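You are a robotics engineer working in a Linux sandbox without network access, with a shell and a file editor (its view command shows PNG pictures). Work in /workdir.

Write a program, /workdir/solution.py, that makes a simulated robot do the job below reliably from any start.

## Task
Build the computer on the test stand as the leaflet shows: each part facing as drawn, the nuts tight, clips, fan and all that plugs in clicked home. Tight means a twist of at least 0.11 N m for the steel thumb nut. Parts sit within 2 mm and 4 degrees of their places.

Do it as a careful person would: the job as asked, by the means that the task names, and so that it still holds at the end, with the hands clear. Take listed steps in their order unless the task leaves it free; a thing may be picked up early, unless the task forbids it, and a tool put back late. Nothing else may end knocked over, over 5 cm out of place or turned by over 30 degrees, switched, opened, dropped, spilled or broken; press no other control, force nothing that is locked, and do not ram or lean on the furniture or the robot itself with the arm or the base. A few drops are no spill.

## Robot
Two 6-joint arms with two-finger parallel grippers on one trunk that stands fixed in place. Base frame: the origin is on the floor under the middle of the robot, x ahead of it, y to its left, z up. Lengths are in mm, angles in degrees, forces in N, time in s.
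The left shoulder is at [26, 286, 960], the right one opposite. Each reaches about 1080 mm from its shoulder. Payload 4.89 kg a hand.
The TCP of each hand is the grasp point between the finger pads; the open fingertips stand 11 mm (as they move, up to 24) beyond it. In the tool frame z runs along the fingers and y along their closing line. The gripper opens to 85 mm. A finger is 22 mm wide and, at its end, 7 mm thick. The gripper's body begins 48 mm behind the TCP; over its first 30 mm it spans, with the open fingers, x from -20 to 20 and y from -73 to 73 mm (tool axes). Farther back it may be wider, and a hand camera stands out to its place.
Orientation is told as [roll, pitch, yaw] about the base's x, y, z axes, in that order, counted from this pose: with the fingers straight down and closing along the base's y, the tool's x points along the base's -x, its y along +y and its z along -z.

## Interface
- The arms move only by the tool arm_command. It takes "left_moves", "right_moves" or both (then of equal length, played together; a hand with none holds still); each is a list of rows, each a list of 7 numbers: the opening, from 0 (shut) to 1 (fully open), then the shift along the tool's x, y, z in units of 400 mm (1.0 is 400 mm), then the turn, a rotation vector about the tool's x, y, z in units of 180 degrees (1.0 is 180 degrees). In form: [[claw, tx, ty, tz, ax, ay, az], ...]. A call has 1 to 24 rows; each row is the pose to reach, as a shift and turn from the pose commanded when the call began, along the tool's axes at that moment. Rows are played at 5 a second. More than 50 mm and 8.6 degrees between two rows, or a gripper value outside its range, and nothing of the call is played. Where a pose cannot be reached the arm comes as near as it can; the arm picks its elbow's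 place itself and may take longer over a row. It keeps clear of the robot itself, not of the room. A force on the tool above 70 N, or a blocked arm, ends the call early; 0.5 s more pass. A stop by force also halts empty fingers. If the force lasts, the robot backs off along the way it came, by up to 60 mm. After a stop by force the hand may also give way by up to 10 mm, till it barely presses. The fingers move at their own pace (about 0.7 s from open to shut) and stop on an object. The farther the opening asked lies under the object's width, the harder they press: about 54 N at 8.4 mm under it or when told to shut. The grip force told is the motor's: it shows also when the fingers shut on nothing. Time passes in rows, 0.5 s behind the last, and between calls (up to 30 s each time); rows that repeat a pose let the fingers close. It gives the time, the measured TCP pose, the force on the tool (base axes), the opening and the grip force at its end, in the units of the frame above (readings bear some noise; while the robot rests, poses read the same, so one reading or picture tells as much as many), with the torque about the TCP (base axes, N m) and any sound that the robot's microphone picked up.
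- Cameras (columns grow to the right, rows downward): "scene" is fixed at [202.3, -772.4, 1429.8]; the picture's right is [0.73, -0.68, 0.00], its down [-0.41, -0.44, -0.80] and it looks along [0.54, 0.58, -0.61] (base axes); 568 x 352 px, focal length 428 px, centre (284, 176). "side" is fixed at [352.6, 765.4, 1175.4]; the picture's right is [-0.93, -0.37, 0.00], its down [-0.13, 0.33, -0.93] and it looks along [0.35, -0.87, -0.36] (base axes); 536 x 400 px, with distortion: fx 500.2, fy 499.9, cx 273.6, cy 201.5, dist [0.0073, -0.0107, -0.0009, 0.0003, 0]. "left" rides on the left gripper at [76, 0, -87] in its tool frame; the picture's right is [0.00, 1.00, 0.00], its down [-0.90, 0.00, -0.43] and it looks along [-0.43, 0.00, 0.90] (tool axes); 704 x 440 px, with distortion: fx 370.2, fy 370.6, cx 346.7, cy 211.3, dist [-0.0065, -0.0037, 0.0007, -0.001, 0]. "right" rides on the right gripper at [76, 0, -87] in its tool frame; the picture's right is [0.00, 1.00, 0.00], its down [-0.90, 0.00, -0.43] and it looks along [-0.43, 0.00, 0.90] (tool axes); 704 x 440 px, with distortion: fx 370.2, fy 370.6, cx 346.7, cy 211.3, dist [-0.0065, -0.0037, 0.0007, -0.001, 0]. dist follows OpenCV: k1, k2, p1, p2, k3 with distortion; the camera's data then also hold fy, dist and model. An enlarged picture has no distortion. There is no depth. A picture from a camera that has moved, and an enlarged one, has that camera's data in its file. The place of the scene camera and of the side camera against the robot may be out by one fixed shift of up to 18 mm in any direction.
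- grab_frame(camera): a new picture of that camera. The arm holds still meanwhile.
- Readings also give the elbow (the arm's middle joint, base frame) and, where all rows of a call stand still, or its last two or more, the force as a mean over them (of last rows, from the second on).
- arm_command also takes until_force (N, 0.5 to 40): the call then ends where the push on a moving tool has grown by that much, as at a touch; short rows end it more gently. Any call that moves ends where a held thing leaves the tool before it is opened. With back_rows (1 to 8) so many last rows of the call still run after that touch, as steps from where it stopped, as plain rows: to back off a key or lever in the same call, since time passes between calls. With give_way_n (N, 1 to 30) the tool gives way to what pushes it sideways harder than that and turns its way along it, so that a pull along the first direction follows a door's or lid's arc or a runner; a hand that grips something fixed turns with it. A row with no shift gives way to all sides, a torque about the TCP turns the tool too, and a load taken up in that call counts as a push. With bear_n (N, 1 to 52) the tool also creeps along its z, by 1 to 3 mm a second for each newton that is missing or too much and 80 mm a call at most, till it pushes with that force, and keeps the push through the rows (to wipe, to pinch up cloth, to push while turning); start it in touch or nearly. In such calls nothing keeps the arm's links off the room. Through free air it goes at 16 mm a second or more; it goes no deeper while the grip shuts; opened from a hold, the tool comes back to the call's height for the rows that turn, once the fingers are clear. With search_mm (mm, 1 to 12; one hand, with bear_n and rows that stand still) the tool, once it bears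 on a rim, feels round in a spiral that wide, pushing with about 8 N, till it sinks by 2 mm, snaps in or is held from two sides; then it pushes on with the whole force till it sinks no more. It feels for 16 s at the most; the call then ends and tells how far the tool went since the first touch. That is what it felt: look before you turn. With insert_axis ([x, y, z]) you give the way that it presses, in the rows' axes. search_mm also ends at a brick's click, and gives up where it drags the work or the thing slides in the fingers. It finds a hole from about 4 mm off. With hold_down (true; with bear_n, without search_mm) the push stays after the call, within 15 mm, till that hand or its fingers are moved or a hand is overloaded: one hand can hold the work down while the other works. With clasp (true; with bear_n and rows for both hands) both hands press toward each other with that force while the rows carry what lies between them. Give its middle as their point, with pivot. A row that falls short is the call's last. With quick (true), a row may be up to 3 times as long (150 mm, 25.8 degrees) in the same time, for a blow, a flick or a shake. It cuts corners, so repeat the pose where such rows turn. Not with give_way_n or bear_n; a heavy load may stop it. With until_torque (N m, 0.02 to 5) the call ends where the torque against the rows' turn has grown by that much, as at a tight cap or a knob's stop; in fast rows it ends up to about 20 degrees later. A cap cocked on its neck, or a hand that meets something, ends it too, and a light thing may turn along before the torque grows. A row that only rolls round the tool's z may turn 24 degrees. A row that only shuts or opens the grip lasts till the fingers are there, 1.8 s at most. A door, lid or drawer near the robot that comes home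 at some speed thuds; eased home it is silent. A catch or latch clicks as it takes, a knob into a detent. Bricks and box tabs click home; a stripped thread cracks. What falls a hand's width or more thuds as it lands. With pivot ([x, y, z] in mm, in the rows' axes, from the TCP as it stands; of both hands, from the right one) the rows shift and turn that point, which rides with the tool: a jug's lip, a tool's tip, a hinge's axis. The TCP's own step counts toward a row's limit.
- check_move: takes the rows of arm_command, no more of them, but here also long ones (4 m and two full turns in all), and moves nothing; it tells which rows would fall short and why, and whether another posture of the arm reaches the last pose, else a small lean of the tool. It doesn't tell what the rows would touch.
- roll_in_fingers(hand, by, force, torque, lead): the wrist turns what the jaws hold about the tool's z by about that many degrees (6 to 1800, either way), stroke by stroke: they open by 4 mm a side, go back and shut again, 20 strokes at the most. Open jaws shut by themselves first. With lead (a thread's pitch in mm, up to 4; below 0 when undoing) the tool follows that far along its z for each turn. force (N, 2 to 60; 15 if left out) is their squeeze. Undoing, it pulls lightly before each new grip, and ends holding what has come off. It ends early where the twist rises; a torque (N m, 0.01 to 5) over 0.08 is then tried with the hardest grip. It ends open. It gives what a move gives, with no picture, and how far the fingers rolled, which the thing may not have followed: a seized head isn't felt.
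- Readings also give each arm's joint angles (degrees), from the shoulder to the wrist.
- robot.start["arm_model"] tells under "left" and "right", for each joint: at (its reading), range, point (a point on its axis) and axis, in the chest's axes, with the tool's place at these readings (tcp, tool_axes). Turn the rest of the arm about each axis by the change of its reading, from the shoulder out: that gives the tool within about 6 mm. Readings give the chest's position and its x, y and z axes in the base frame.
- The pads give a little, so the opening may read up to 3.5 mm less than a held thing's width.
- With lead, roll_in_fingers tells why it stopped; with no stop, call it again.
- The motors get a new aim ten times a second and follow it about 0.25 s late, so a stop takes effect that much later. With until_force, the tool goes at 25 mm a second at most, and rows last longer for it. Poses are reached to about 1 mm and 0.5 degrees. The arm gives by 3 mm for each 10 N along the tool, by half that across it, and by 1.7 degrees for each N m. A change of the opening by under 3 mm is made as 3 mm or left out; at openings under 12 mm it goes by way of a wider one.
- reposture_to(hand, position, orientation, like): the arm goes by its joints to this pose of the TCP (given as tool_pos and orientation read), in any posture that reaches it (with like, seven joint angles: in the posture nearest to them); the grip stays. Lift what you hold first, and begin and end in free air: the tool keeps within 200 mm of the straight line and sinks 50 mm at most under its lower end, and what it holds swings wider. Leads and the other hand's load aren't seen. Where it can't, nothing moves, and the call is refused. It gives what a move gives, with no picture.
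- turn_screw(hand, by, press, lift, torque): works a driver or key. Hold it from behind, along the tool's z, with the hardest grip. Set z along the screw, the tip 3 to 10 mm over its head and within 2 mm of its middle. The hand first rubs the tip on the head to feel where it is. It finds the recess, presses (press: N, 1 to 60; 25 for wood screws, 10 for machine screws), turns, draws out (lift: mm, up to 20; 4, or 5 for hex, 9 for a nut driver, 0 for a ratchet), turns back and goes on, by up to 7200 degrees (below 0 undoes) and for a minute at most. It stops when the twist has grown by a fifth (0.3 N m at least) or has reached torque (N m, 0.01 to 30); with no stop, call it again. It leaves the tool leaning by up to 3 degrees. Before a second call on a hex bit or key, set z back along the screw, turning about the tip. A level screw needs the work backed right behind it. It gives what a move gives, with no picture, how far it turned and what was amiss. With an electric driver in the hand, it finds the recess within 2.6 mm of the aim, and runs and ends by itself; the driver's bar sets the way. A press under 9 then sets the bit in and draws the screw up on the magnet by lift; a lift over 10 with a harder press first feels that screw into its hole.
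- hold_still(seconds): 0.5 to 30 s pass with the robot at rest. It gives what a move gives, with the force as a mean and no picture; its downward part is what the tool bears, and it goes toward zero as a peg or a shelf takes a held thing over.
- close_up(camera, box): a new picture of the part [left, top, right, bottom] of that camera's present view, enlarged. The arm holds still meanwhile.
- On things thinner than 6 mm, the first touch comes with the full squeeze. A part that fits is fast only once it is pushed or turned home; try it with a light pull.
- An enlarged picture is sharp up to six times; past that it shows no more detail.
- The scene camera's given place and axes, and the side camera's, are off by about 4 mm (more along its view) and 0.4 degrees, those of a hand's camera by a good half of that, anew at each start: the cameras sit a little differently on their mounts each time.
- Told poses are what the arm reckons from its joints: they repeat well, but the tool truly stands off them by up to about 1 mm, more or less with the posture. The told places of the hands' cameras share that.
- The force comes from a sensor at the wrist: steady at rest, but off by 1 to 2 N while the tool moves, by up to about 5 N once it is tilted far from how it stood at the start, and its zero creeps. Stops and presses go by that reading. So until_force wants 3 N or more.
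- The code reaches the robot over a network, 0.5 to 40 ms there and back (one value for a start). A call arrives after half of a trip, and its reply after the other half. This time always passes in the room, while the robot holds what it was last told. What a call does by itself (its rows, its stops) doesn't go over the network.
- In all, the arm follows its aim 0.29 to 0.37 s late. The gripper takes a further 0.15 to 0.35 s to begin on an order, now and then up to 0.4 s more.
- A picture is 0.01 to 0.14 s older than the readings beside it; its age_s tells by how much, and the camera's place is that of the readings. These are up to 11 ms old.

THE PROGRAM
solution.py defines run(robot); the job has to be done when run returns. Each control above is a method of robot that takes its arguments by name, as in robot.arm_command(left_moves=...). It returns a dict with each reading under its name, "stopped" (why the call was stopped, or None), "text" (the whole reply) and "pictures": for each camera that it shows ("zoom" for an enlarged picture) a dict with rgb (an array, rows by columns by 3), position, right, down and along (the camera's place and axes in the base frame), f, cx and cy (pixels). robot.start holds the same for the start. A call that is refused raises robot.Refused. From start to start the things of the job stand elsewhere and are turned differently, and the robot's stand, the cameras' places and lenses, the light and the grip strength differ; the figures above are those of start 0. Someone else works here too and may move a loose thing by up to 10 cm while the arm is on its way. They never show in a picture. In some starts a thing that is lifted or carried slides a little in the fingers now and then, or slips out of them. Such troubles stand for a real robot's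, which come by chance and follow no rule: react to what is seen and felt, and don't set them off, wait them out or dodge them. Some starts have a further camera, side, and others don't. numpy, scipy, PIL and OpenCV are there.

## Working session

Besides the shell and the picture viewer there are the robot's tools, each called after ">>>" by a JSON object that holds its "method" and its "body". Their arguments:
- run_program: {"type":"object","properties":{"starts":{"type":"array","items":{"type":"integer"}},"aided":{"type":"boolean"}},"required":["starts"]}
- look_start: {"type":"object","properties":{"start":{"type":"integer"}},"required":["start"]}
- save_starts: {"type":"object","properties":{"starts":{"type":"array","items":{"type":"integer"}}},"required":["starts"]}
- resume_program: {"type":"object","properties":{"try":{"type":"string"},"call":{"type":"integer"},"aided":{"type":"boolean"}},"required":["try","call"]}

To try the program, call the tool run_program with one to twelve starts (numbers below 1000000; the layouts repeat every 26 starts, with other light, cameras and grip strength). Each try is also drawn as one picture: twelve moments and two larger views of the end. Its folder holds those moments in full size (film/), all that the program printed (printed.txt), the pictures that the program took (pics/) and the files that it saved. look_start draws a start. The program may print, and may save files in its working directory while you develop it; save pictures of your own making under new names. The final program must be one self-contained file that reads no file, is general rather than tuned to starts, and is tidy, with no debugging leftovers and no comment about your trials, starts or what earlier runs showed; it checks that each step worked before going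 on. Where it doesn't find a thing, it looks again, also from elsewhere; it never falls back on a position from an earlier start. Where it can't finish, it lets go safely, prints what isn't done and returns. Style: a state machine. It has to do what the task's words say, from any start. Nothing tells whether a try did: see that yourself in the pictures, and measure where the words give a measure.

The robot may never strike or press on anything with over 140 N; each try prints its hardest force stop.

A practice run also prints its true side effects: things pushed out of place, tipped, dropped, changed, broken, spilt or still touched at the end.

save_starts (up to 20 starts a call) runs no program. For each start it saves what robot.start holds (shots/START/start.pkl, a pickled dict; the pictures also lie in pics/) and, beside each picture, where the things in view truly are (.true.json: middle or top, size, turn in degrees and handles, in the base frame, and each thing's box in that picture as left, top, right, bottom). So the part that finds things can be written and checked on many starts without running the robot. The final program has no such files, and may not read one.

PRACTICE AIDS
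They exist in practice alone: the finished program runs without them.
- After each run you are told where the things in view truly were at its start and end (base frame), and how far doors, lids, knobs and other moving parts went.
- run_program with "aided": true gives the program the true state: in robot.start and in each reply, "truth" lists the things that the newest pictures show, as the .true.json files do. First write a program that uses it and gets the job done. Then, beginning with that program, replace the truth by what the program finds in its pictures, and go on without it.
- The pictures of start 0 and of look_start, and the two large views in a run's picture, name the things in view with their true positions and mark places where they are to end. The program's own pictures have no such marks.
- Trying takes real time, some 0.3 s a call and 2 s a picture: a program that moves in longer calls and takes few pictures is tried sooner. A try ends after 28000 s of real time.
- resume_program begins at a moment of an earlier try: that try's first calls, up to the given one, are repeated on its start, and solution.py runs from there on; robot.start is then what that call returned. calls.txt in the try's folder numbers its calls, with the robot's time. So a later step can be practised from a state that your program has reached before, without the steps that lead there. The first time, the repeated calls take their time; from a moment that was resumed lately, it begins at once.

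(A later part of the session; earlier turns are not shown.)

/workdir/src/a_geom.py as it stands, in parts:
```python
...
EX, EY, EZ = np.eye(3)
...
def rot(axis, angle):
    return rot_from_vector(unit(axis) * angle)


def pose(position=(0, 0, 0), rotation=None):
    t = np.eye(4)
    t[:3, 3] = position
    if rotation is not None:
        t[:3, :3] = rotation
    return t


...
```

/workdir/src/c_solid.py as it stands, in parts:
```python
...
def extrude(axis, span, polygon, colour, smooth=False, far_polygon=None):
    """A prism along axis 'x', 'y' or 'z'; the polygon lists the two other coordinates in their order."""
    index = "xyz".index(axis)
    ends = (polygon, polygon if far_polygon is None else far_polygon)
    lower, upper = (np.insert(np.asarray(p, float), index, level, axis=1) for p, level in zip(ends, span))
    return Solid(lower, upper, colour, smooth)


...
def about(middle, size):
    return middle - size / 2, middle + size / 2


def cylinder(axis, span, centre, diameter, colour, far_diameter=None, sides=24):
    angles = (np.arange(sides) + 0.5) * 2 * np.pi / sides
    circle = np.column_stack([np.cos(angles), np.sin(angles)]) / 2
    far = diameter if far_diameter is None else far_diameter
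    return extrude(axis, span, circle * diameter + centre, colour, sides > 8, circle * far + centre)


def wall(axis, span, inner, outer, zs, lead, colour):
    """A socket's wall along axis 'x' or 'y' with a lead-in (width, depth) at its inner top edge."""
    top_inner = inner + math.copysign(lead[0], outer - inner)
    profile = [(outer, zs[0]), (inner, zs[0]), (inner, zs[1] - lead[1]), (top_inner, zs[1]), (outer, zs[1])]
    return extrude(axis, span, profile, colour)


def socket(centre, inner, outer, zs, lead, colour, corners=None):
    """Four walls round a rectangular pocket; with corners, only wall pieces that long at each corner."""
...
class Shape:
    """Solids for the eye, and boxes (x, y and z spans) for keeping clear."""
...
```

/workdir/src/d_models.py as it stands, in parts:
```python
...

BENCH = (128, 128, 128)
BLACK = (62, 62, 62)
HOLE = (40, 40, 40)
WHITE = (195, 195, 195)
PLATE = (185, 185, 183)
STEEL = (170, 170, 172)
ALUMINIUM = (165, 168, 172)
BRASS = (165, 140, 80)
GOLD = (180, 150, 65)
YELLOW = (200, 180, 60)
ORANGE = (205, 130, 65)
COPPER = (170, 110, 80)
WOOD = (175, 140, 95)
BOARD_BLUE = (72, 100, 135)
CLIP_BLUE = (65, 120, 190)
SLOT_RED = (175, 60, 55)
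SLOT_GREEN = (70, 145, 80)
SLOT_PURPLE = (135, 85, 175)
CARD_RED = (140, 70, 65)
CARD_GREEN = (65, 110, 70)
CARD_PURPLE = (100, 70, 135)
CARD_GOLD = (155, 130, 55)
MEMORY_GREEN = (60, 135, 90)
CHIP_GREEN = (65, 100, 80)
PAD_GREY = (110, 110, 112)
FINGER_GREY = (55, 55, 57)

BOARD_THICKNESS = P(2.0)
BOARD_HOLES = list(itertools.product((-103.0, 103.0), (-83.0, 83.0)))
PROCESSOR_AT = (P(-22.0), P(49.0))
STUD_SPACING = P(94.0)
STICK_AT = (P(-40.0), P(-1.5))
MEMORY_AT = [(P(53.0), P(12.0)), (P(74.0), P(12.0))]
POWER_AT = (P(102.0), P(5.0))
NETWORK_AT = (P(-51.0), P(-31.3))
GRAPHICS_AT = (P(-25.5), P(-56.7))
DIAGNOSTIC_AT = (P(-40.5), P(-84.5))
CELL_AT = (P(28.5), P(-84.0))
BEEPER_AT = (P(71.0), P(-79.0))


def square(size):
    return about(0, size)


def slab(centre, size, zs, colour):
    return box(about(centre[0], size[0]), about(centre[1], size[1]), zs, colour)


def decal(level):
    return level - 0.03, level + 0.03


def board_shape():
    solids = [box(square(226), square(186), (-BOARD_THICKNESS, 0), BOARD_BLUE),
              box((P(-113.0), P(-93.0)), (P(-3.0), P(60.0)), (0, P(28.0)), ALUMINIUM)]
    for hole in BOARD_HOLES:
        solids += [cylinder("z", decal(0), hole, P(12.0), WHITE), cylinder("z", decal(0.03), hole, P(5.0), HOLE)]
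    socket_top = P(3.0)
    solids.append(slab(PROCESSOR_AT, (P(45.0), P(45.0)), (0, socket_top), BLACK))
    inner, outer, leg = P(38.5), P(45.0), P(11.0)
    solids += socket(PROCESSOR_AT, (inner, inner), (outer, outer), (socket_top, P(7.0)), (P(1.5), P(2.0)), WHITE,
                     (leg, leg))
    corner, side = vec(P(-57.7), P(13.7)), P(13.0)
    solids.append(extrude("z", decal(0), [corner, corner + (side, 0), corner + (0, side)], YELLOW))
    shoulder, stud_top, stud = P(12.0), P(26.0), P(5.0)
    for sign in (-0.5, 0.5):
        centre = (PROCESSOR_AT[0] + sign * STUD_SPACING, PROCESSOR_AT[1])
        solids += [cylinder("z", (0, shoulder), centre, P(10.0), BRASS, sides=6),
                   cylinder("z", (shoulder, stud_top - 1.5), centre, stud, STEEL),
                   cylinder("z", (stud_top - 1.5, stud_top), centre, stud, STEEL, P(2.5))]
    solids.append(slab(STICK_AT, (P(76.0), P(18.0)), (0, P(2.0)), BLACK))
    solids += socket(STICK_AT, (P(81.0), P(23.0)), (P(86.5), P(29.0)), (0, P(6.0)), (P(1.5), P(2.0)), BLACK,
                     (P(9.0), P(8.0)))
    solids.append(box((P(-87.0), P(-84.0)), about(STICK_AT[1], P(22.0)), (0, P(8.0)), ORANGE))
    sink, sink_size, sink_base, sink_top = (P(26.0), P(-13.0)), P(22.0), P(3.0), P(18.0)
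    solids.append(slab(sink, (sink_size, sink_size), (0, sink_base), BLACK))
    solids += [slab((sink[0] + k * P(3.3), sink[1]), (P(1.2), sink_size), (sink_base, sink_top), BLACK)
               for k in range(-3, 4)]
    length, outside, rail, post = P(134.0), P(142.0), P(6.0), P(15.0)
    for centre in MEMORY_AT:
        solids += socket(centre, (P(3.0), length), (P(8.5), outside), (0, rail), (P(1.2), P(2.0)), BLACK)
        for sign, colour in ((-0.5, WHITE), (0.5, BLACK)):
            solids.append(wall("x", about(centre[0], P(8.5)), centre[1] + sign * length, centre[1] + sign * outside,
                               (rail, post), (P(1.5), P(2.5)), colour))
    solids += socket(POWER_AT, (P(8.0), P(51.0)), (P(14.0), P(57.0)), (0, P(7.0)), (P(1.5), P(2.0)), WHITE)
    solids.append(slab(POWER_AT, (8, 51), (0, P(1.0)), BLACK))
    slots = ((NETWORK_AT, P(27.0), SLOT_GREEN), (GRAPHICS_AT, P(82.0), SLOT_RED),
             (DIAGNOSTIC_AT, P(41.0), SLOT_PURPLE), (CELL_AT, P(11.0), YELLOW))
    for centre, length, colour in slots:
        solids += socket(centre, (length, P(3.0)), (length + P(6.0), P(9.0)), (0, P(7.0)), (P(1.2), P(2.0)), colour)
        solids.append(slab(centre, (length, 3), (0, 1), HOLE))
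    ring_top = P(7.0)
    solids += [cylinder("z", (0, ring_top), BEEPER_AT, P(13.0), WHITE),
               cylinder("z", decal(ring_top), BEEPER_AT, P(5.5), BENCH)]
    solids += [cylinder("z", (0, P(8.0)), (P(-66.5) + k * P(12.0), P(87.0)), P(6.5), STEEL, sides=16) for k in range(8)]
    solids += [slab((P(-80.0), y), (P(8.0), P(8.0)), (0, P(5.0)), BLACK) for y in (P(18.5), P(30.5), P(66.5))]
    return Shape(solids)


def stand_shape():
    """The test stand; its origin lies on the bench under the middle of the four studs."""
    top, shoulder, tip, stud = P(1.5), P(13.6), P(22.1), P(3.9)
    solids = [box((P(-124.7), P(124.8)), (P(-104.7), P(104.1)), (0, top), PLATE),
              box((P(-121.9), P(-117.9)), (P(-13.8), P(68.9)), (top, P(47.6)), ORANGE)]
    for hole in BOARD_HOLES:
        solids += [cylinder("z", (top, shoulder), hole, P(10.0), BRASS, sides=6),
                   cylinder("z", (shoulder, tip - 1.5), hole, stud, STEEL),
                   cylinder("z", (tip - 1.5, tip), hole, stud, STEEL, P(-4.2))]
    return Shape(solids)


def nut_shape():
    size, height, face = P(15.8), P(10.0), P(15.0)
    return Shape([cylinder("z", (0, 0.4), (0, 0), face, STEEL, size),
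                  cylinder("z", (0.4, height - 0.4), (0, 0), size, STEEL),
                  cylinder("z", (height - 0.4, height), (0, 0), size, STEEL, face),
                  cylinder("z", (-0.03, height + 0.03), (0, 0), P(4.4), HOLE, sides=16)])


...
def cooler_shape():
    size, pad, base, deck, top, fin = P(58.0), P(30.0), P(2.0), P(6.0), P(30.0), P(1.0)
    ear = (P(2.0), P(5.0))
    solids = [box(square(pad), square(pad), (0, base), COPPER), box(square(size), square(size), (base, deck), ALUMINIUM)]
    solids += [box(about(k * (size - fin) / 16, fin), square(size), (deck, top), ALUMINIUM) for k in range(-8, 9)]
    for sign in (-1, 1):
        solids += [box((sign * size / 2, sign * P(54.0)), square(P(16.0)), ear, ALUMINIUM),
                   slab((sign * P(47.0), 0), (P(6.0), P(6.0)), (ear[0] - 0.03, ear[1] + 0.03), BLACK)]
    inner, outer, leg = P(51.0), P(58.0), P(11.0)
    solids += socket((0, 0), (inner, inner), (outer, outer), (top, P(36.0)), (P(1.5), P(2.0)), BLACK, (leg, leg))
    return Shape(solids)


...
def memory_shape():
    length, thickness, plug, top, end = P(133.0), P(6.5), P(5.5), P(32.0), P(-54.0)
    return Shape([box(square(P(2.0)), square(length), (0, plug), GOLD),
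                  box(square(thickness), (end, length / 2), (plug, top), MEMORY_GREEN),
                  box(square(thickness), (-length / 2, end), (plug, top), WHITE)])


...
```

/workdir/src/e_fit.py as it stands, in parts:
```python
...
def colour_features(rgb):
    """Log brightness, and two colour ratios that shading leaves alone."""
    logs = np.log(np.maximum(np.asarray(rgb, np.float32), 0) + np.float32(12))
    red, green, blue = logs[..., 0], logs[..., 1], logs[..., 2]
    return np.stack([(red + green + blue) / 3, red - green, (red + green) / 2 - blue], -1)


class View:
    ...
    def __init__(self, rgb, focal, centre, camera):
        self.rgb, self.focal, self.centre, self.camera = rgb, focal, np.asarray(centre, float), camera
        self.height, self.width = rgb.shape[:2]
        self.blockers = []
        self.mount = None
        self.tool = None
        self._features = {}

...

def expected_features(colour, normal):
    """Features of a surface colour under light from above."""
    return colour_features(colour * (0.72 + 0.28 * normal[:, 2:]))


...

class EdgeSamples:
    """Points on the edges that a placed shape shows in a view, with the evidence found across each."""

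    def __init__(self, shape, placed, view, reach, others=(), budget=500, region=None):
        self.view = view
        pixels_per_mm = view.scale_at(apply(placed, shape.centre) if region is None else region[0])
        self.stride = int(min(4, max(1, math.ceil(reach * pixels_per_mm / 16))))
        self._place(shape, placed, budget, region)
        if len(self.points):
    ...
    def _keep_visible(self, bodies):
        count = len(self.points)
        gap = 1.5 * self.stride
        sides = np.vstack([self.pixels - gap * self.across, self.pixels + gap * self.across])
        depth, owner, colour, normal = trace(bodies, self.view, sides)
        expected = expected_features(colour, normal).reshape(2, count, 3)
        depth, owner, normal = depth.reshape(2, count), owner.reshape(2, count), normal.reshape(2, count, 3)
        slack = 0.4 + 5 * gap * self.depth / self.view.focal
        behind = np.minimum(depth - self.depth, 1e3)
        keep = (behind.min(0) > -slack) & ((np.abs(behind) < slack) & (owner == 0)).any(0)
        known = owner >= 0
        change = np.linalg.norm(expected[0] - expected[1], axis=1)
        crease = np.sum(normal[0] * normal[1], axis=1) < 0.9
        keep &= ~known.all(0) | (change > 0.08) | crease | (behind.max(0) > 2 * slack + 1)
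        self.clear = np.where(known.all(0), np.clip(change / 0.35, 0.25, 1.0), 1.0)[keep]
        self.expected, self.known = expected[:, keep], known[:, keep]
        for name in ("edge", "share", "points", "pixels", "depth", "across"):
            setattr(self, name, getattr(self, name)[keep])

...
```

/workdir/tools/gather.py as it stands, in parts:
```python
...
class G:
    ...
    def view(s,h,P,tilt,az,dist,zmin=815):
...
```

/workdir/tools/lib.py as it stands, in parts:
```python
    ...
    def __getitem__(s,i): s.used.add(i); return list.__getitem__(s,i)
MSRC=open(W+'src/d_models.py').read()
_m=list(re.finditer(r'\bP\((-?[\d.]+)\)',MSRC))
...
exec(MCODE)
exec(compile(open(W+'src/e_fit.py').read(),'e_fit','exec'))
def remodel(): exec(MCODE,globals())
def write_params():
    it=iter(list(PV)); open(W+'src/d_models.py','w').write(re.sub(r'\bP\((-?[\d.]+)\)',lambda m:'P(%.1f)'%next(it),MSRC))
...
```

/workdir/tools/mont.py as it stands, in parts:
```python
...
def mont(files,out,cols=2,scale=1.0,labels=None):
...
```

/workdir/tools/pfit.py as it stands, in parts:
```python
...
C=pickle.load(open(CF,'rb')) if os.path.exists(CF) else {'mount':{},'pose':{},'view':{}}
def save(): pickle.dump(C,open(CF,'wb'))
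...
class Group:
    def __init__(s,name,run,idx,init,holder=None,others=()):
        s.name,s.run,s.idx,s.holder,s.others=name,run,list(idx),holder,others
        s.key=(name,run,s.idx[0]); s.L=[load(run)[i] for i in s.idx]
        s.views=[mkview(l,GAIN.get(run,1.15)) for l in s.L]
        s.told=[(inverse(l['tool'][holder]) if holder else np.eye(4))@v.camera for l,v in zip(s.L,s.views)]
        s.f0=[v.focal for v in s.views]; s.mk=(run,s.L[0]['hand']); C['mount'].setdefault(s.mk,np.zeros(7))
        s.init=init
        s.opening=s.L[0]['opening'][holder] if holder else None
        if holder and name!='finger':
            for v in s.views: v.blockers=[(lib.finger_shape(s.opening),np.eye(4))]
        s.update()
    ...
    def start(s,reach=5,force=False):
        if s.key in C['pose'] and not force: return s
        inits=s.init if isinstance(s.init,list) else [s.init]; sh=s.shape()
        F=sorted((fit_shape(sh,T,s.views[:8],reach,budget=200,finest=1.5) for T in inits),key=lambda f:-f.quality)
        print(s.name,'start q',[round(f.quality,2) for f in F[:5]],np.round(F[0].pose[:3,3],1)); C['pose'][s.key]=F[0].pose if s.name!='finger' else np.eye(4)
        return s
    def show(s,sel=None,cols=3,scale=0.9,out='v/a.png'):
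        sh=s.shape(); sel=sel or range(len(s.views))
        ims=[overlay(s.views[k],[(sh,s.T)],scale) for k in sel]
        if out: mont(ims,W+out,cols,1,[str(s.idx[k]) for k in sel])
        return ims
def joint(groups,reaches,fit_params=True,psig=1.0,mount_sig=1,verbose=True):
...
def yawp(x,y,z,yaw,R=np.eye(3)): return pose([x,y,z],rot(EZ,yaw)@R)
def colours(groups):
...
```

View /workdir/v/a.png

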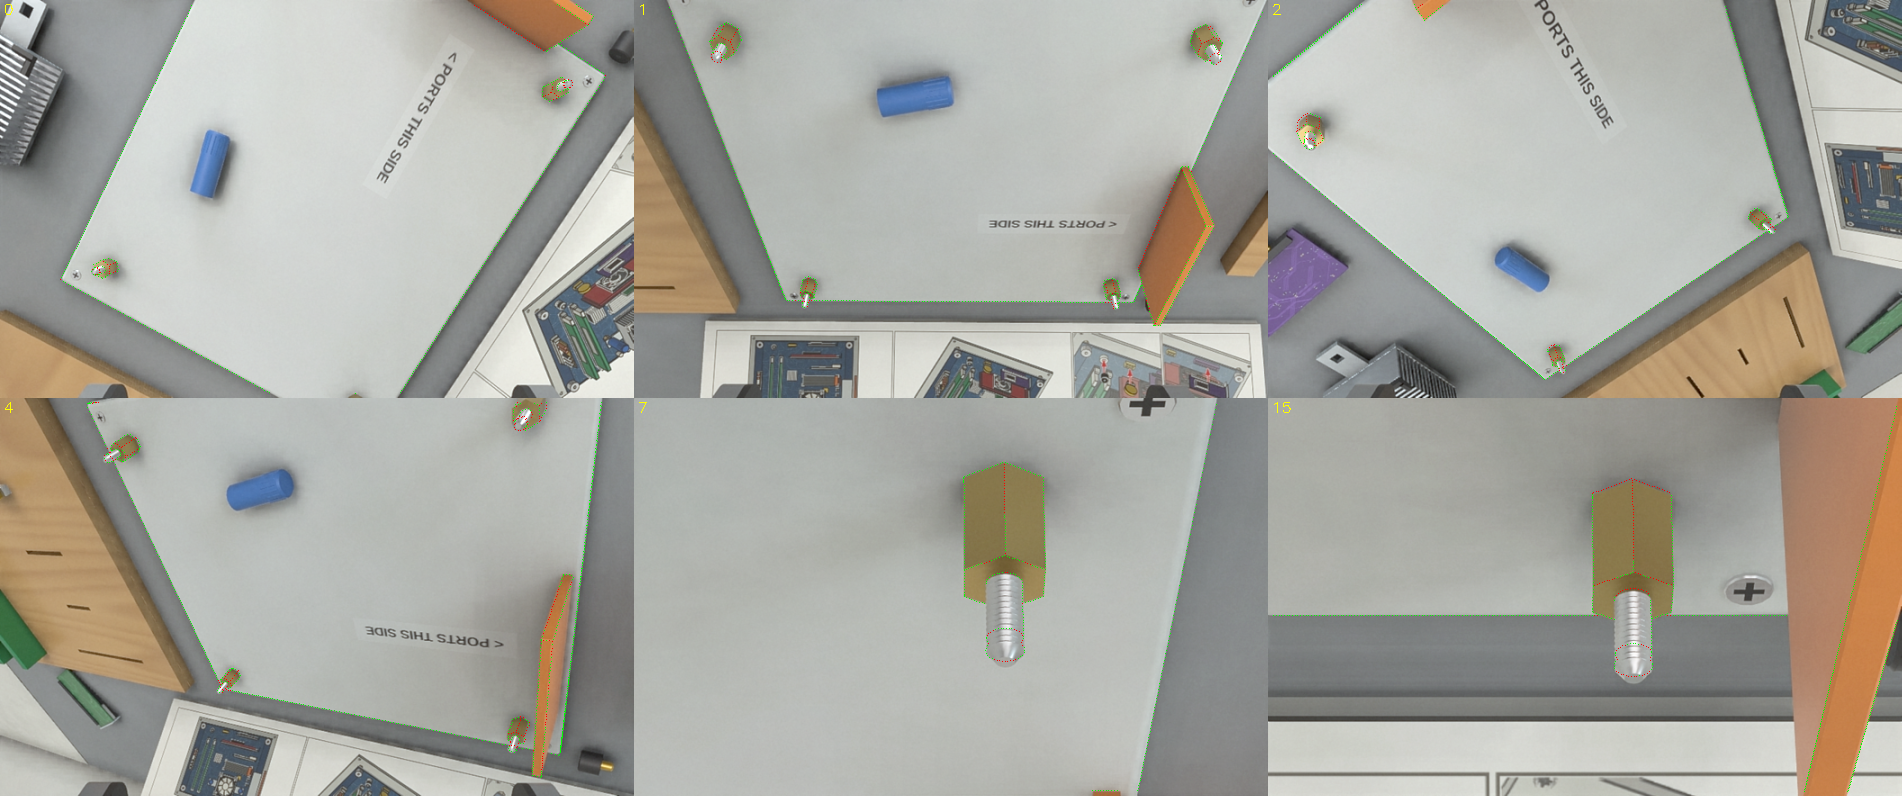

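```bash
cd /workdir; python - <<'E'
import re
s=open('src/d_models.py').read()
s=re.sub(r'top, shoulder, tip, stud = .*','top, shoulder, tip, stud = 6, P(18.0), P(28.5), P(4.0)',s)
s=s.replace('P(-4.2))]','P(2.0))]').replace('(top, P(47.6))','(top, P(52.0))')
open('src/d_models.py','w').write(s)
s=open('tools/pfit.py').read().replace('0.004]','0.0002]'); open('tools/pfit.py','w').write(s)
E
cat > /tmp/f1.py <<'E'
import sys; sys.path.insert(0,'/workdir/tools')
from pfit import *
g=Group('stand','010_start0',range(22),None); C['pose'][g.key][2,3]-=4.5
joint([g],[1.5,1,1,0.6,0.4],psig=1)
b=Group('board','010_start2',range(57),yawp(885,155,756,-90)).start(6)
joint([b],[6,4,3,2],fit_params=False)
joint([b],[3,3,2,2,1.5,1,1,0.6,0.4],psig=1.5)
colours([b]); mont(g.show([7],out=None)+b.show([7,13,25,30,36,42,47,52],out=None),W+'v/a.png',3); save(); write_params()
E
python /tmp/f1.py
```

```text
mount ('010_start0', 'right') [-0.68  0.59  1.84 -0.47 -0.02 -0.17] 0.0001
view rms [0.1   0.145 0.234 0.054 0.043 0.041]
stand q [7.4000e-01 1.1648e+04] [ 864.87 -119.41  739.65] [-7.000e-02  4.000e-02 -8.997e+01]
 L110 18>18.07 28.5>28.14 4>4.09
 L111 -124.7>-124.67 124.8>124.82 -104.7>-104.63 104.1>104.06
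 L112 -121.9>-122.00 -117.9>-117.98 -13.8>-14.03 68.9>68.89 52>51.87
 L114 10>10.01
 L116 2>2.01
board start q [0.17] [885.6 155.3 759.5]
mount ('010_start2', 'left') [ 0.25 -2.75  3.67  0.09  0.16 -0.19] -0.0001
view rms [0.273 0.236 0.381 0.044 0.045 0.052]
board q [2.7000e-01 3.8687e+04] [885.12 155.34 755.77] [ 5.000e-02 -1.900e-01 -9.002e+01]

mount ('010_start2', 'left') [ 0.42 -2.32  3.98  0.17  0.12 -0.14] -0.0003
view rms [0.132 0.114 0.196 0.03  0.031 0.026]
board q [4.8000e-01 3.8183e+04] [885.13 155.08 756.05] [ 5.000e-02 -4.000e-02 -9.002e+01]
 L35 2>2.36
 L37 -22>-21.96 49>48.10
 L38 94>92.02
 L39 -40>-39.97 -1.5>-1.91
 L40 53>52.07 12>11.95 74>73.05 12>11.94
 L41 102>100.03 5>5.03
 L42 -51>-50.00 -31.3>-30.94
 L43 -25.5>-24.99 -56.7>-55.95
 L44 -40.5>-40.00 -84.5>-83.96
 L45 28.5>28.05 -84>-82.93
 L46 71>70.05 -79>-77.96
 L63 -113>-113.06 -93>-88.88 -3>-5.05 60>60.18 28>27.27
 L65 12>12.19 5>5.10
 L66 3>3.06
 L67 45>45.00 45>45.04
 L68 38.5>38.38 45>45.25 11>10.44
 L69 7>6.54 1.5>1.20 2>1.40
 L71 -57.7>-58.08 13.7>13.97 13>13.44
 L73 12>12.11 26>27.93 5>5.12
 L76 10>10.20
 L78 2.5>2.56
 L79 76>76.16 18>18.06 2>1.03
 L80 81>81.12 23>23.04 86.5>85.93 29>27.98 6>5.43 1.5>0.94 2>1.13
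 L81 9>7.40 8>7.45
 L82 -87>-86.06 -84>-82.77 22>22.30 8>6.29
 L83 26>25.04 -13>-12.96 22>21.90 3>2.96 18>17.17
 L85 3.3>3.39 1.2>1.80
 L87 134>133.99 142>142.16 6>6.39 15>16.14
 L89 3>4.75 8.5>8.39 1.2>-0.07 2>2.30?
 L91 8.5>8.52
 L92 1.5>-1.37 2.5>-0.05
 L93 8>7.79 51>50.92 14>13.66 57>56.69 7>6.46 1.5>-0.18 2>1.07
 L94 1>5.31
 L95 27>26.69 82>80.75
 L96 41>40.74 11>10.73
 L98 3>2.65 6>5.78 9>8.60 7>6.45 1.2>1.05 2>1.04
 L100 7>6.61
 L101 13>13.22
 L102 5.5>5.62
 L103 8>8.54 -66.5>-65.99 12>12.00 87>86.08 6.5>6.55
 L104 -80>-79.98 8>8.02 8>8.05 5>5.12 18.5>18.06 30.5>30.03 66.5>66.05
('board', 'HOLE') up [26 19 19]
('board', 'BLACK') up [57 57 58] side [18 22 27]
('board', 'SLOT_GREEN') up [ 73 144  86] side [29 72 43]
('board', 'BOARD_BLUE') up [ 68  87 112] side [42 54 76]
('board', 'BENCH') up [84 82 81]
('board', 'SLOT_PURPLE') up [117  82 157] side [ 67  45 104]
('board', 'BRASS') up [157 129  80] side [41 48 39]
('board', 'ALUMINIUM') up [201 206 212] side [ 98 101 119]
('board', 'STEEL') up [189 181 174] side [57 70 82]
('board', 'SLOT_RED') up [188  70  65] side [91 29 30]
('board', 'WHITE') up [211 204 199] side [106 109 114]
('board', 'YELLOW') up [218 182  56] side [122 106  30]
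('board', 'ORANGE') up [176  98  51] side [87 48 25]
```

View /workdir/v/a.png

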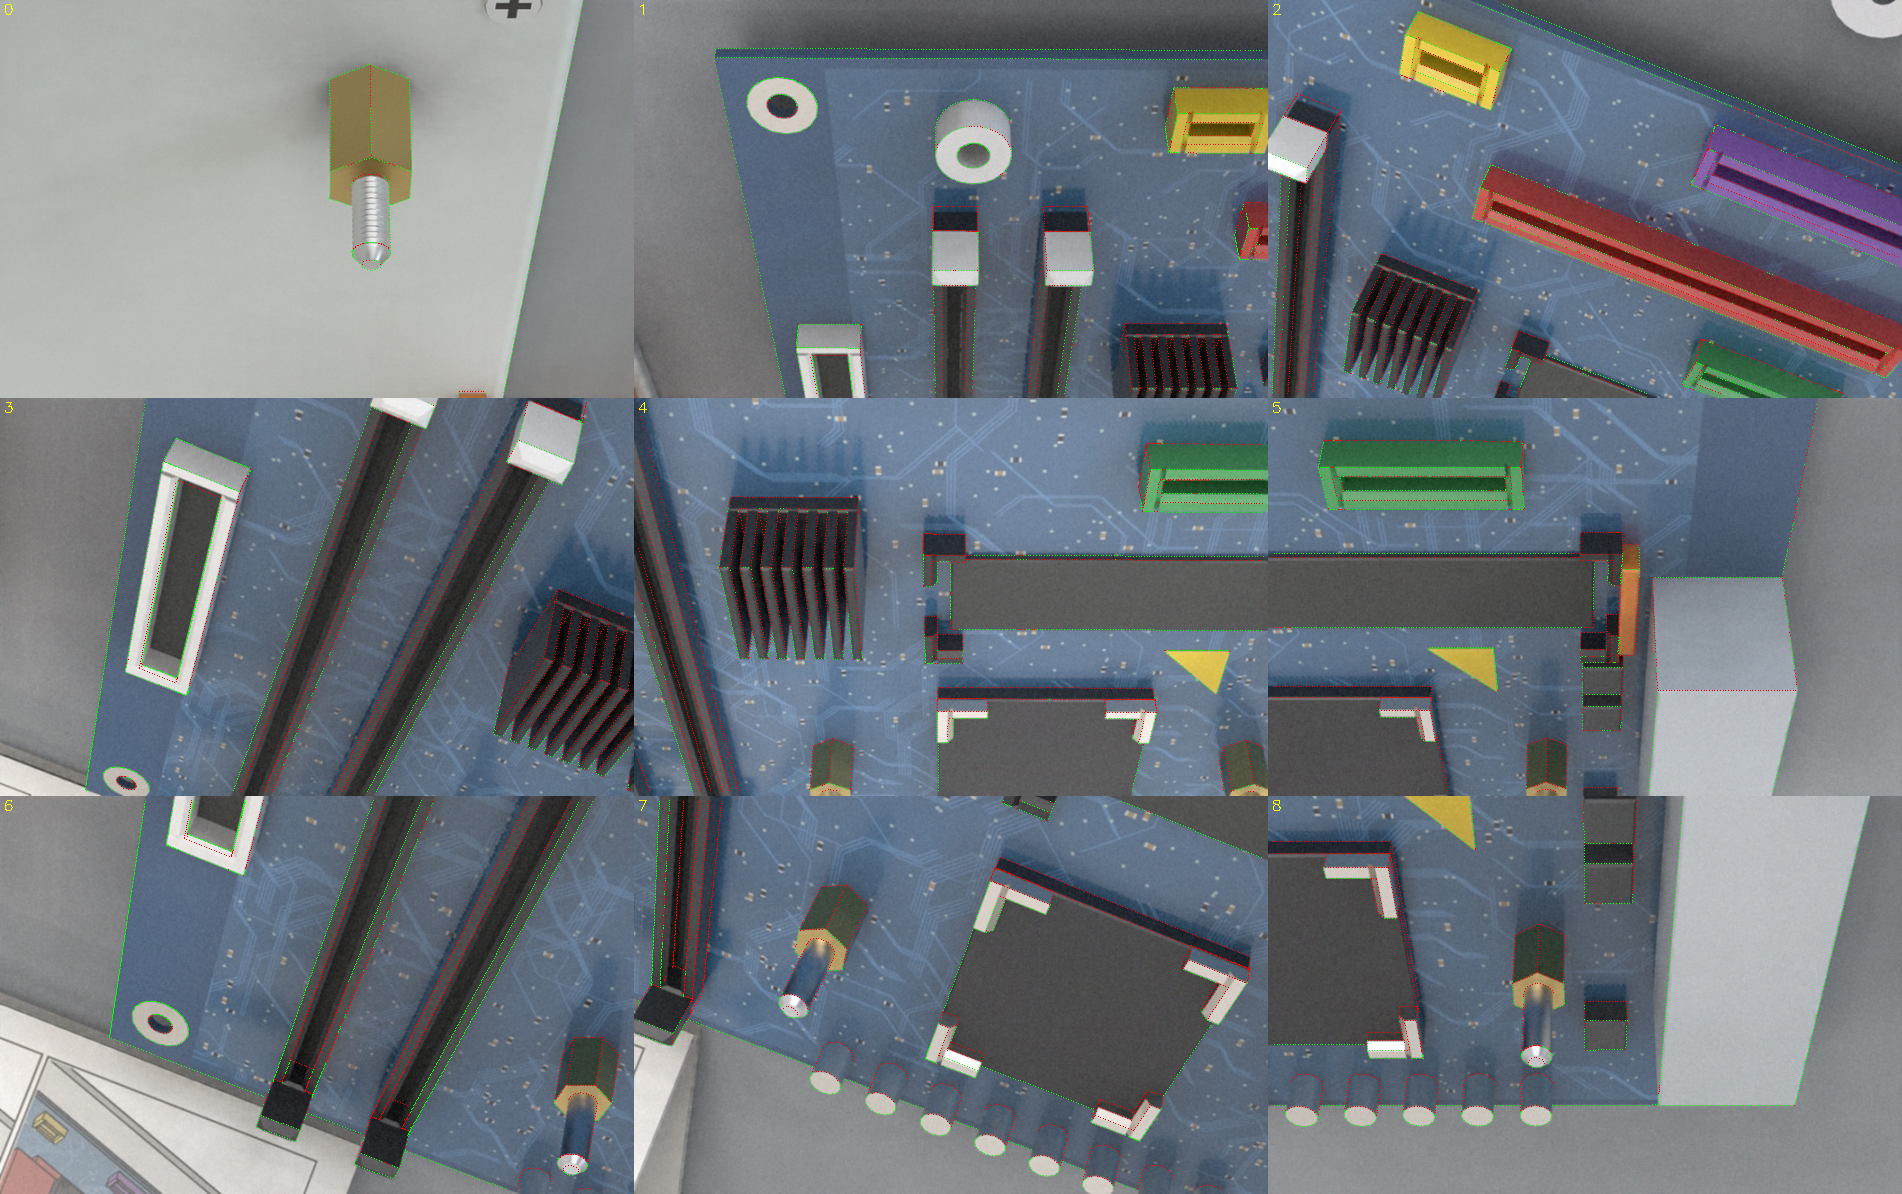

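```bash
cd /workdir; python - <<'E'
import re
s=open('src/d_models.py').read()
a=s.index('BENCH = '); b=s.index('def square')
s=s[:a]+'''BENCH = (128, 128, 128)
BLACK = (58, 58, 58)
HOLE = (35, 35, 35)
WHITE = (205, 203, 200)
PLATE = (180, 181, 178)
STEEL = (175, 175, 175)
ALUMINIUM = (180, 184, 190)
BRASS = (155, 130, 75)
GOLD = (180, 150, 65)
YELLOW = (210, 180, 56)
ORANGE = (200, 115, 55)
COPPER = (170, 110, 80)
WOOD = (175, 140, 95)
BOARD_BLUE = (68, 88, 114)
CLIP_BLUE = (65, 120, 190)
SLOT_RED = (185, 68, 63)
SLOT_GREEN = (72, 144, 86)
SLOT_PURPLE = (117, 80, 160)
CARD_RED = (140, 70, 65)
CARD_GREEN = (65, 110, 70)
CARD_PURPLE = (100, 70, 135)
CARD_GOLD = (155, 130, 55)
MEMORY_GREEN = (60, 135, 90)
CHIP_GREEN = (65, 100, 80)
PAD_GREY = (110, 110, 112)
FINGER_GREY = (55, 55, 57)

BOARD_THICKNESS = 2.4
BOARD_HOLES = list(itertools.product((-103.0, 103.0), (-83.0, 83.0)))
PROCESSOR_AT = (-22, 48)
STUDS_AT = [(-68, 48), (24, 48)]
STICK_AT = (-40, -2)
MEMORY_AT = [(52, 12), (73, 12)]
POWER_AT = (100, 5)
NETWORK_AT = (-50, -31)
GRAPHICS_AT = (-25, -56)
DIAGNOSTIC_AT = (-40, -84)
CELL_AT = (28, -83)
BEEPER_AT = (70, -78)


'''+s[b:]
a=s.index('def board_shape'); b=s.index('def nut_shape')
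s=s[:a]+'''def board_shape():
    solids = [box(square(226), square(186), (-BOARD_THICKNESS, 0), BOARD_BLUE),
              box((-113, -89), (-5, 60.1), (0, 27.2), ALUMINIUM),
              slab(PROCESSOR_AT, (45, 45), (0, 3), BLACK),
              extrude("z", decal(0), [(-58, 14), (-44.6, 14), (-58, 27.4)], YELLOW),
              slab(STICK_AT, (76, 18), (0, 1), BLACK),
              box((-86, -82.8), about(STICK_AT[1], 22.2), (0, 6.3), ORANGE),
              slab((25, -13), (22, 22), (0, 3), BLACK),
              cylinder("z", (0, 6.6), BEEPER_AT, 13.2, WHITE),
              cylinder("z", decal(6.6), BEEPER_AT, 5.6, (90, 90, 90))]
    for hole in BOARD_HOLES:
        solids += [cylinder("z", decal(0), hole, 12.1, WHITE), cylinder("z", decal(0.03), hole, 5.1, HOLE)]
    for centre in STUDS_AT:
        solids += [cylinder("z", (0, 12.1), centre, 10.1, BRASS, sides=6),
                   cylinder("z", (12.1, 26.4), centre, 5.1, STEEL),
                   cylinder("z", (26.4, 27.9), centre, 5.1, STEEL, 2.5)]
    solids += socket(PROCESSOR_AT, (38.3, 38.3), (45.2, 45.2), (3, 6.5), (1.2, 1.4), WHITE, (10.4, 10.4))
    solids += socket(STICK_AT, (81, 23), (86, 28), (0, 5.4), (1, 1.1), BLACK, (7.4, 7.4))
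    solids += socket(POWER_AT, (7.8, 50.8), (13.7, 56.7), (0, 6.5), (P(1.0), P(1.0)), WHITE)
    solids.append(slab(POWER_AT, (7.8, 50.8), (0, P(0.6)), BLACK))
    for centre in MEMORY_AT:
        solids += socket(centre, (2.6, 134), (8.5, 142), (0, 6.4), (1, 1), BLACK)
        solids += [wall("x", about(centre[0], 8.5), centre[1] + sign * P(67.0), centre[1] + sign * 71, (6.4, 16.1),
                        (P(2.0), P(2.0)), colour) for sign, colour in ((-1, WHITE), (1, BLACK))]
    for centre, length, colour in ((NETWORK_AT, 26.7, SLOT_GREEN), (GRAPHICS_AT, 80.7, SLOT_RED),
                                   (DIAGNOSTIC_AT, 40.7, SLOT_PURPLE), (CELL_AT, 10.7, YELLOW)):
        solids += socket(centre, (length, 2.6), (length + 5.8, 8.6), (0, 6.45), (1, 1), colour)
    solids += [slab((25 + k * 3.4, -13), (1.7, 22), (3, 17.2), BLACK) for k in range(-3, 4)]
    solids += [cylinder("z", (0, 8.5), (12 * k - 66, 86), 6.5, STEEL, sides=16) for k in range(8)]
    solids += [slab((-80, y), (8, 8), (0, 5.1), BLACK) for y in (18, 30, 66)]
    return Shape(solids)


def stand_shape():
    """The test stand; its origin lies on the bench under the middle of the four studs."""
    solids = [box(square(249.6), (-104.7, 104.2), (4.8, 6), PLATE), box((-122, -118), (-14, 69), (6, 52), ORANGE)]
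    for hole in BOARD_HOLES:
        solids += [cylinder("z", (6, 18), hole, 10, BRASS, sides=6), cylinder("z", (18, 26.6), hole, 4.05, STEEL),
                   cylinder("z", (26.6, 28.1), hole, 4.05, STEEL, 2)]
    return Shape(solids)


'''+s[b:]
s=s.replace('STUD_SPACING','92').replace('slab((sign * P(47.0), 0)','slab((sign * 46, 0)')
open('src/d_models.py','w').write(s)
s=open('src/e_fit.py').read()
a=s.index('def expected_features'); b=s.index('class EdgeSamples')
s=s[:a]+'''def expected_features(colour, normal, up):
    """Features of a surface colour under light from above; a fourth value tells how much the shade may vary."""
    lit = np.clip(normal @ up, 0, 1)[:, None]
    return np.hstack([colour_features(colour * (0.62 + 0.38 * lit)), 1.7 - 0.7 * lit])


def colour_match(seen, expected):
    """From 1 for a colour as expected down to 0; shade and gloss are allowed for."""
    hue, slack = expected[..., 1:3], expected[..., 3]
    tint = np.linalg.norm(hue, axis=-1)
    scale = np.clip(np.sum(seen[..., 1:] * hue, -1) / np.maximum(tint ** 2, 1e-3), 0.6, 1.3)
    off_colour = np.sum((seen[..., 1:] - scale[..., None] * hue) ** 2, -1) / (0.10 * slack + 0.10 * tint) ** 2
    off_brightness = (np.maximum(np.abs(seen[..., 0] - expected[..., 0]) / slack - 0.15, 0) / 0.33) ** 2
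    return np.exp(-0.5 * (off_colour + off_brightness))


'''+s[b:]
s=s.replace("expected = expected_features(colour, normal).reshape(2, count, 3)","expected = expected_features(colour, normal, self.view.up).reshape(2, count, 4)")
s=s.replace("change = np.linalg.norm(expected[0] - expected[1], axis=1)","change = np.linalg.norm((expected[0] - expected[1])[:, :3], axis=1)")
s=s.replace("        self.blockers = []\n","        self.up = EZ\n        self.blockers = []\n")
open('src/e_fit.py','w').write(s)
s=open('tools/pfit.py').read()
s=s.replace("        s.init=init\n","        s.init=init\n        if holder:\n            for l,v in zip(s.L,s.views): v.up=l['tool'][holder][2,:3]\n").replace("nr[:,2]","nr@v.up")
open('tools/pfit.py','w').write(s)
E
cat > tools/groups.py <<'E'
from pfit import *
def centred(name,c,Rs):
    sh=getattr(lib,name+'_shape')()
    return [pose(np.array(c,float)-R@sh.centre,R) for R in Rs]
def yaws(y,n,R=np.eye(3)): return [rot(EZ,y+360/n*k)@R for k in range(n)]
R0='010_start0'
def static():
    G={}
    G['processor']=Group('processor',R0,range(39,46),centred('processor',(699,20,755.5),yaws(1,4)))
    G['cooler']=Group('cooler',R0,range(46,53),centred('cooler',(685,-168,758),yaws(89,1)))
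    G['stick']=Group('stick',R0,range(53,60),centred('stick',(693,-298,745),yaws(-86,2)))
    G['fan']=Group('fan',R0,range(60,67),centred('fan',(676,-454,747),yaws(30,1)))
    G['clip']=Group('clip',R0,range(67,73),centred('clip',(807,-142,752),yaws(101,4,rot(EY,90))))
    G['nut']=Group('nut',R0,range(73,76),centred('nut',(627,-105,745),yaws(0,1))+centred('nut',(632,-62,745),yaws(0,1)))
    G['memory']=Group('memory',R0,range(26,32),centred('memory',(890,-453,764),yaws(-90,1)),others=[(lib.memory_shape(),centred('memory',(890,-491,764),yaws(-90,1))[0]),(Shape([box((700,1000),(-600,-300),(740,753.5),WOOD)]),np.eye(4))])
    G['cell']=Group('cell',R0,range(32,39),centred('cell',(799,-349,763),yaws(-90,1)),others=[(Shape([box((700,1000),(-600,-300),(740,753.5),WOOD)]),np.eye(4))])
    G['power']=Group('power',R0,[83,84,86,88],centred('power',(924,-538,745),yaws(-109,4,rot(EY,-96))))
    G['beeper']=Group('beeper','011_start0',range(16,22),centred('beeper',(972,23,746),yaws(0,12,rot(EY,90))))
    return G
E
cat > /tmp/f1.py <<'E'
import sys; sys.path.insert(0,'/workdir/tools')
from groups import *
st=Group('stand',R0,range(22),None)
C['mount'][('011_start0','left')]=np.zeros(7)
G=static()
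for g in G.values(): g.start(5)
gs=list(G.values())
joint(gs+[st],[3,2],fit_params=False,verbose=False)
joint(gs+[st],[2,2,1.5,1,1,0.6,0.4],psig=1.0)
colours(gs); mont(sum([g.show([0,len(g.views)//2],scale=0.56,out=None) for g in gs],[]),W+'v/a.png',5); save(); write_params()
E
python /tmp/f1.py
```

```text
processor start q [0.82, 0.76, 0.76, 0.76] [698.9  20.3 752.8]
cooler start q [0.72] [ 685.1 -167.2  741.4]
stick start q [0.85, 0.66] [ 692.3 -297.5  739.3]
fan start q [0.63] [ 676.2 -453.5  739.5]
clip start q [0.93, 0.76, 0.11, 0.08] [ 810.4 -158.6  752.2]
nut start q [0.91, 0.0] [ 627.2 -104.7  739.5]
memory start q [0.55] [ 889.8 -454.4  746.4]
cell start q [0.78] [ 799.1 -352.5  747.5]
power start q [0.59, 0.11, 0.08, 0.08] [ 929.6 -519.   746.5]
beeper start q [0.74, 0.68, 0.61, 0.34, 0.3] [972.1  34.1 740.9]
mount ('010_start0', 'right') [-0.46  0.88  2.63 -0.27 -0.08 -0.11] -0.0001
mount ('011_start0', 'right') [-1.09  4.41 -1.28  0.46 -0.02  0.28] -0.0
view rms [0.095 0.13  0.174 0.031 0.033 0.024]
processor q [7.900e-01 6.052e+03] [698.99  20.3  752.64] [-0.07  0.09  0.57]
cooler q [7.700e-01 3.815e+03] [ 685.06 -167.22  740.1 ] [6.000e-02 3.000e-02 8.929e+01]
stick q [8.700e-01 3.961e+03] [ 692.3  -297.5   739.32] [-5.000e-02  2.000e-02 -8.574e+01]
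fan q [7.000e-01 7.723e+03] [ 676.11 -453.53  739.42] [ 0.05  0.04 29.65]
clip q [8.400e-01 2.016e+03] [ 810.26 -158.56  751.79] [  88.44   88.8  -170.77]
nut q [9.300e-01 1.464e+03] [ 626.83 -104.29  739.14] [-0.08  0.08 -7.78]
memory q [4.900e-01 3.495e+03] [ 889.54 -457.41  748.67] [ -0.12 -10.63 -90.05]
cell q [6.900e-01 2.537e+03] [ 798.86 -352.42  747.55] [ 6.e-01 -3.e-02 -9.e+01]
power q [5.600e-01 2.364e+03] [ 929.64 -518.96  746.16] [ 179.36  -83.86 -108.4 ]
beeper q [7.000e-01 1.395e+03] [970.42  33.31 745.63] [-100.56   80.58  167.59]
stand q [7.6000e-01 1.2455e+04] [ 864.81 -119.57  739.13] [-7.000e-02  2.000e-02 -9.006e+01]
 L104 15.8>16.17 10>10.02 15>16.11
 L108 4.4>4.59
 L112 37.5>37.43 1.8>1.20 32.5>33.10 5>4.51
 L113 14.8>14.95 12.5>11.08
 L120 80>79.85 22>22.07 -32>-31.77 5>6.62 10>9.56
 L121 1.8>2.19
 L130 58>57.97 30>30.00? 2>2.06? 6>5.67? 30>30.95? 1>1.32
 L131 2>2.11? 5>5.14?
 L135 54>53.98 16>16.18
 L136 6>5.93 6>5.90
 L137 51>50.82 58>57.81 11>10.47
 L138 36>35.08? 1.5>1.40 2>1.57
 L143 34>33.94 22>21.67 32.5>32.88 12.5>12.94 13>13.05
 L146 10.5>10.96
 L147 5.5>5.80
 L151 50>49.92 15>14.89
 L153 44>45.94
 L154 19>18.97
 L158 133>132.44 6.5>5.54 5.5>7.31? 32>30.19? -54>-53.67
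 L159 2>1.94?
 L165 6>6.11 14>14.14 38>38.05 -4>-2.59 -2.2>-0.98
 L166 7>6.54 50>50.10
 L167 10.5>10.88 52>52.03
 L168 52>52.16
 L169 44>44.00? 17>17.00? 35>35.00?
 L170 -20>-19.84 -12>-11.99 4>4.06 12>11.95 20>19.94
 L171 15>13.96 35>35.01 1>2.33 5.7>5.82
 L207 5.5>5.87? 10.5>10.38?
 L208 10>10.00? 2>2.00?
 L209 14>14.04 6>6.14
 L210 4.7>4.38 20>19.75? 20>20.66
 L214 6>6.13
 L215 3>2.71
 L216 5>4.99
 L217 17.5>17.38 12>12.53
('processor', 'CHIP_GREEN') up [51 72 58] side [37 57 44]
('processor', 'WHITE') up [191 190 177] side [66 76 63]
('processor', 'YELLOW') up [208 179  56]
('cooler', 'BLACK') up [52 52 51] side [31 31 31]
('cooler', 'ALUMINIUM') up [160 167 166] side [67 69 70]
('stick', 'BLACK') up [62 63 60] side [30 29 26]
('stick', 'ORANGE') up [223 126  58] side [123  69  32]
('fan', 'BLACK') up [58 58 56] side [34 35 35]
('fan', 'PAD_GREY') up [70 70 65]
('fan', 'WHITE') up [223 226 218]
('clip', 'CLIP_BLUE') up [ 61 103 173] side [ 48  80 131]
('clip', '[20. 40. 70.]') side [ 8 23 47]
('nut', 'HOLE') up [35 37 38]
('nut', 'STEEL') up [179 181 180] side [ 98 103 105]
('memory', 'MEMORY_GREEN') up [ 46 120  76] side [37 68 33]
('memory', 'WHITE') up [190 191 184] side [130 111  88]
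('memory', 'GOLD') side [68 64 33]
('cell', 'WHITE') up [129 114  95] side [130 123 115]
('cell', 'YELLOW') up [202 173  50] side [152 121  22]
('cell', 'GOLD') side [120  93  61]
('power', 'BLACK') up [51 50 47] side [33 29 19]
('power', 'CARD_GOLD') up [125 100  42] side [90 74 33]
('power', 'COPPER') up [153  95  65] side [82 47 20]
('power', 'WHITE') up [189 190 180] side [91 85 73]
('beeper', 'BLACK') up [55 54 52] side [30 30 29]
('beeper', 'GOLD') up [180 142  60] side [104  85  36]
```

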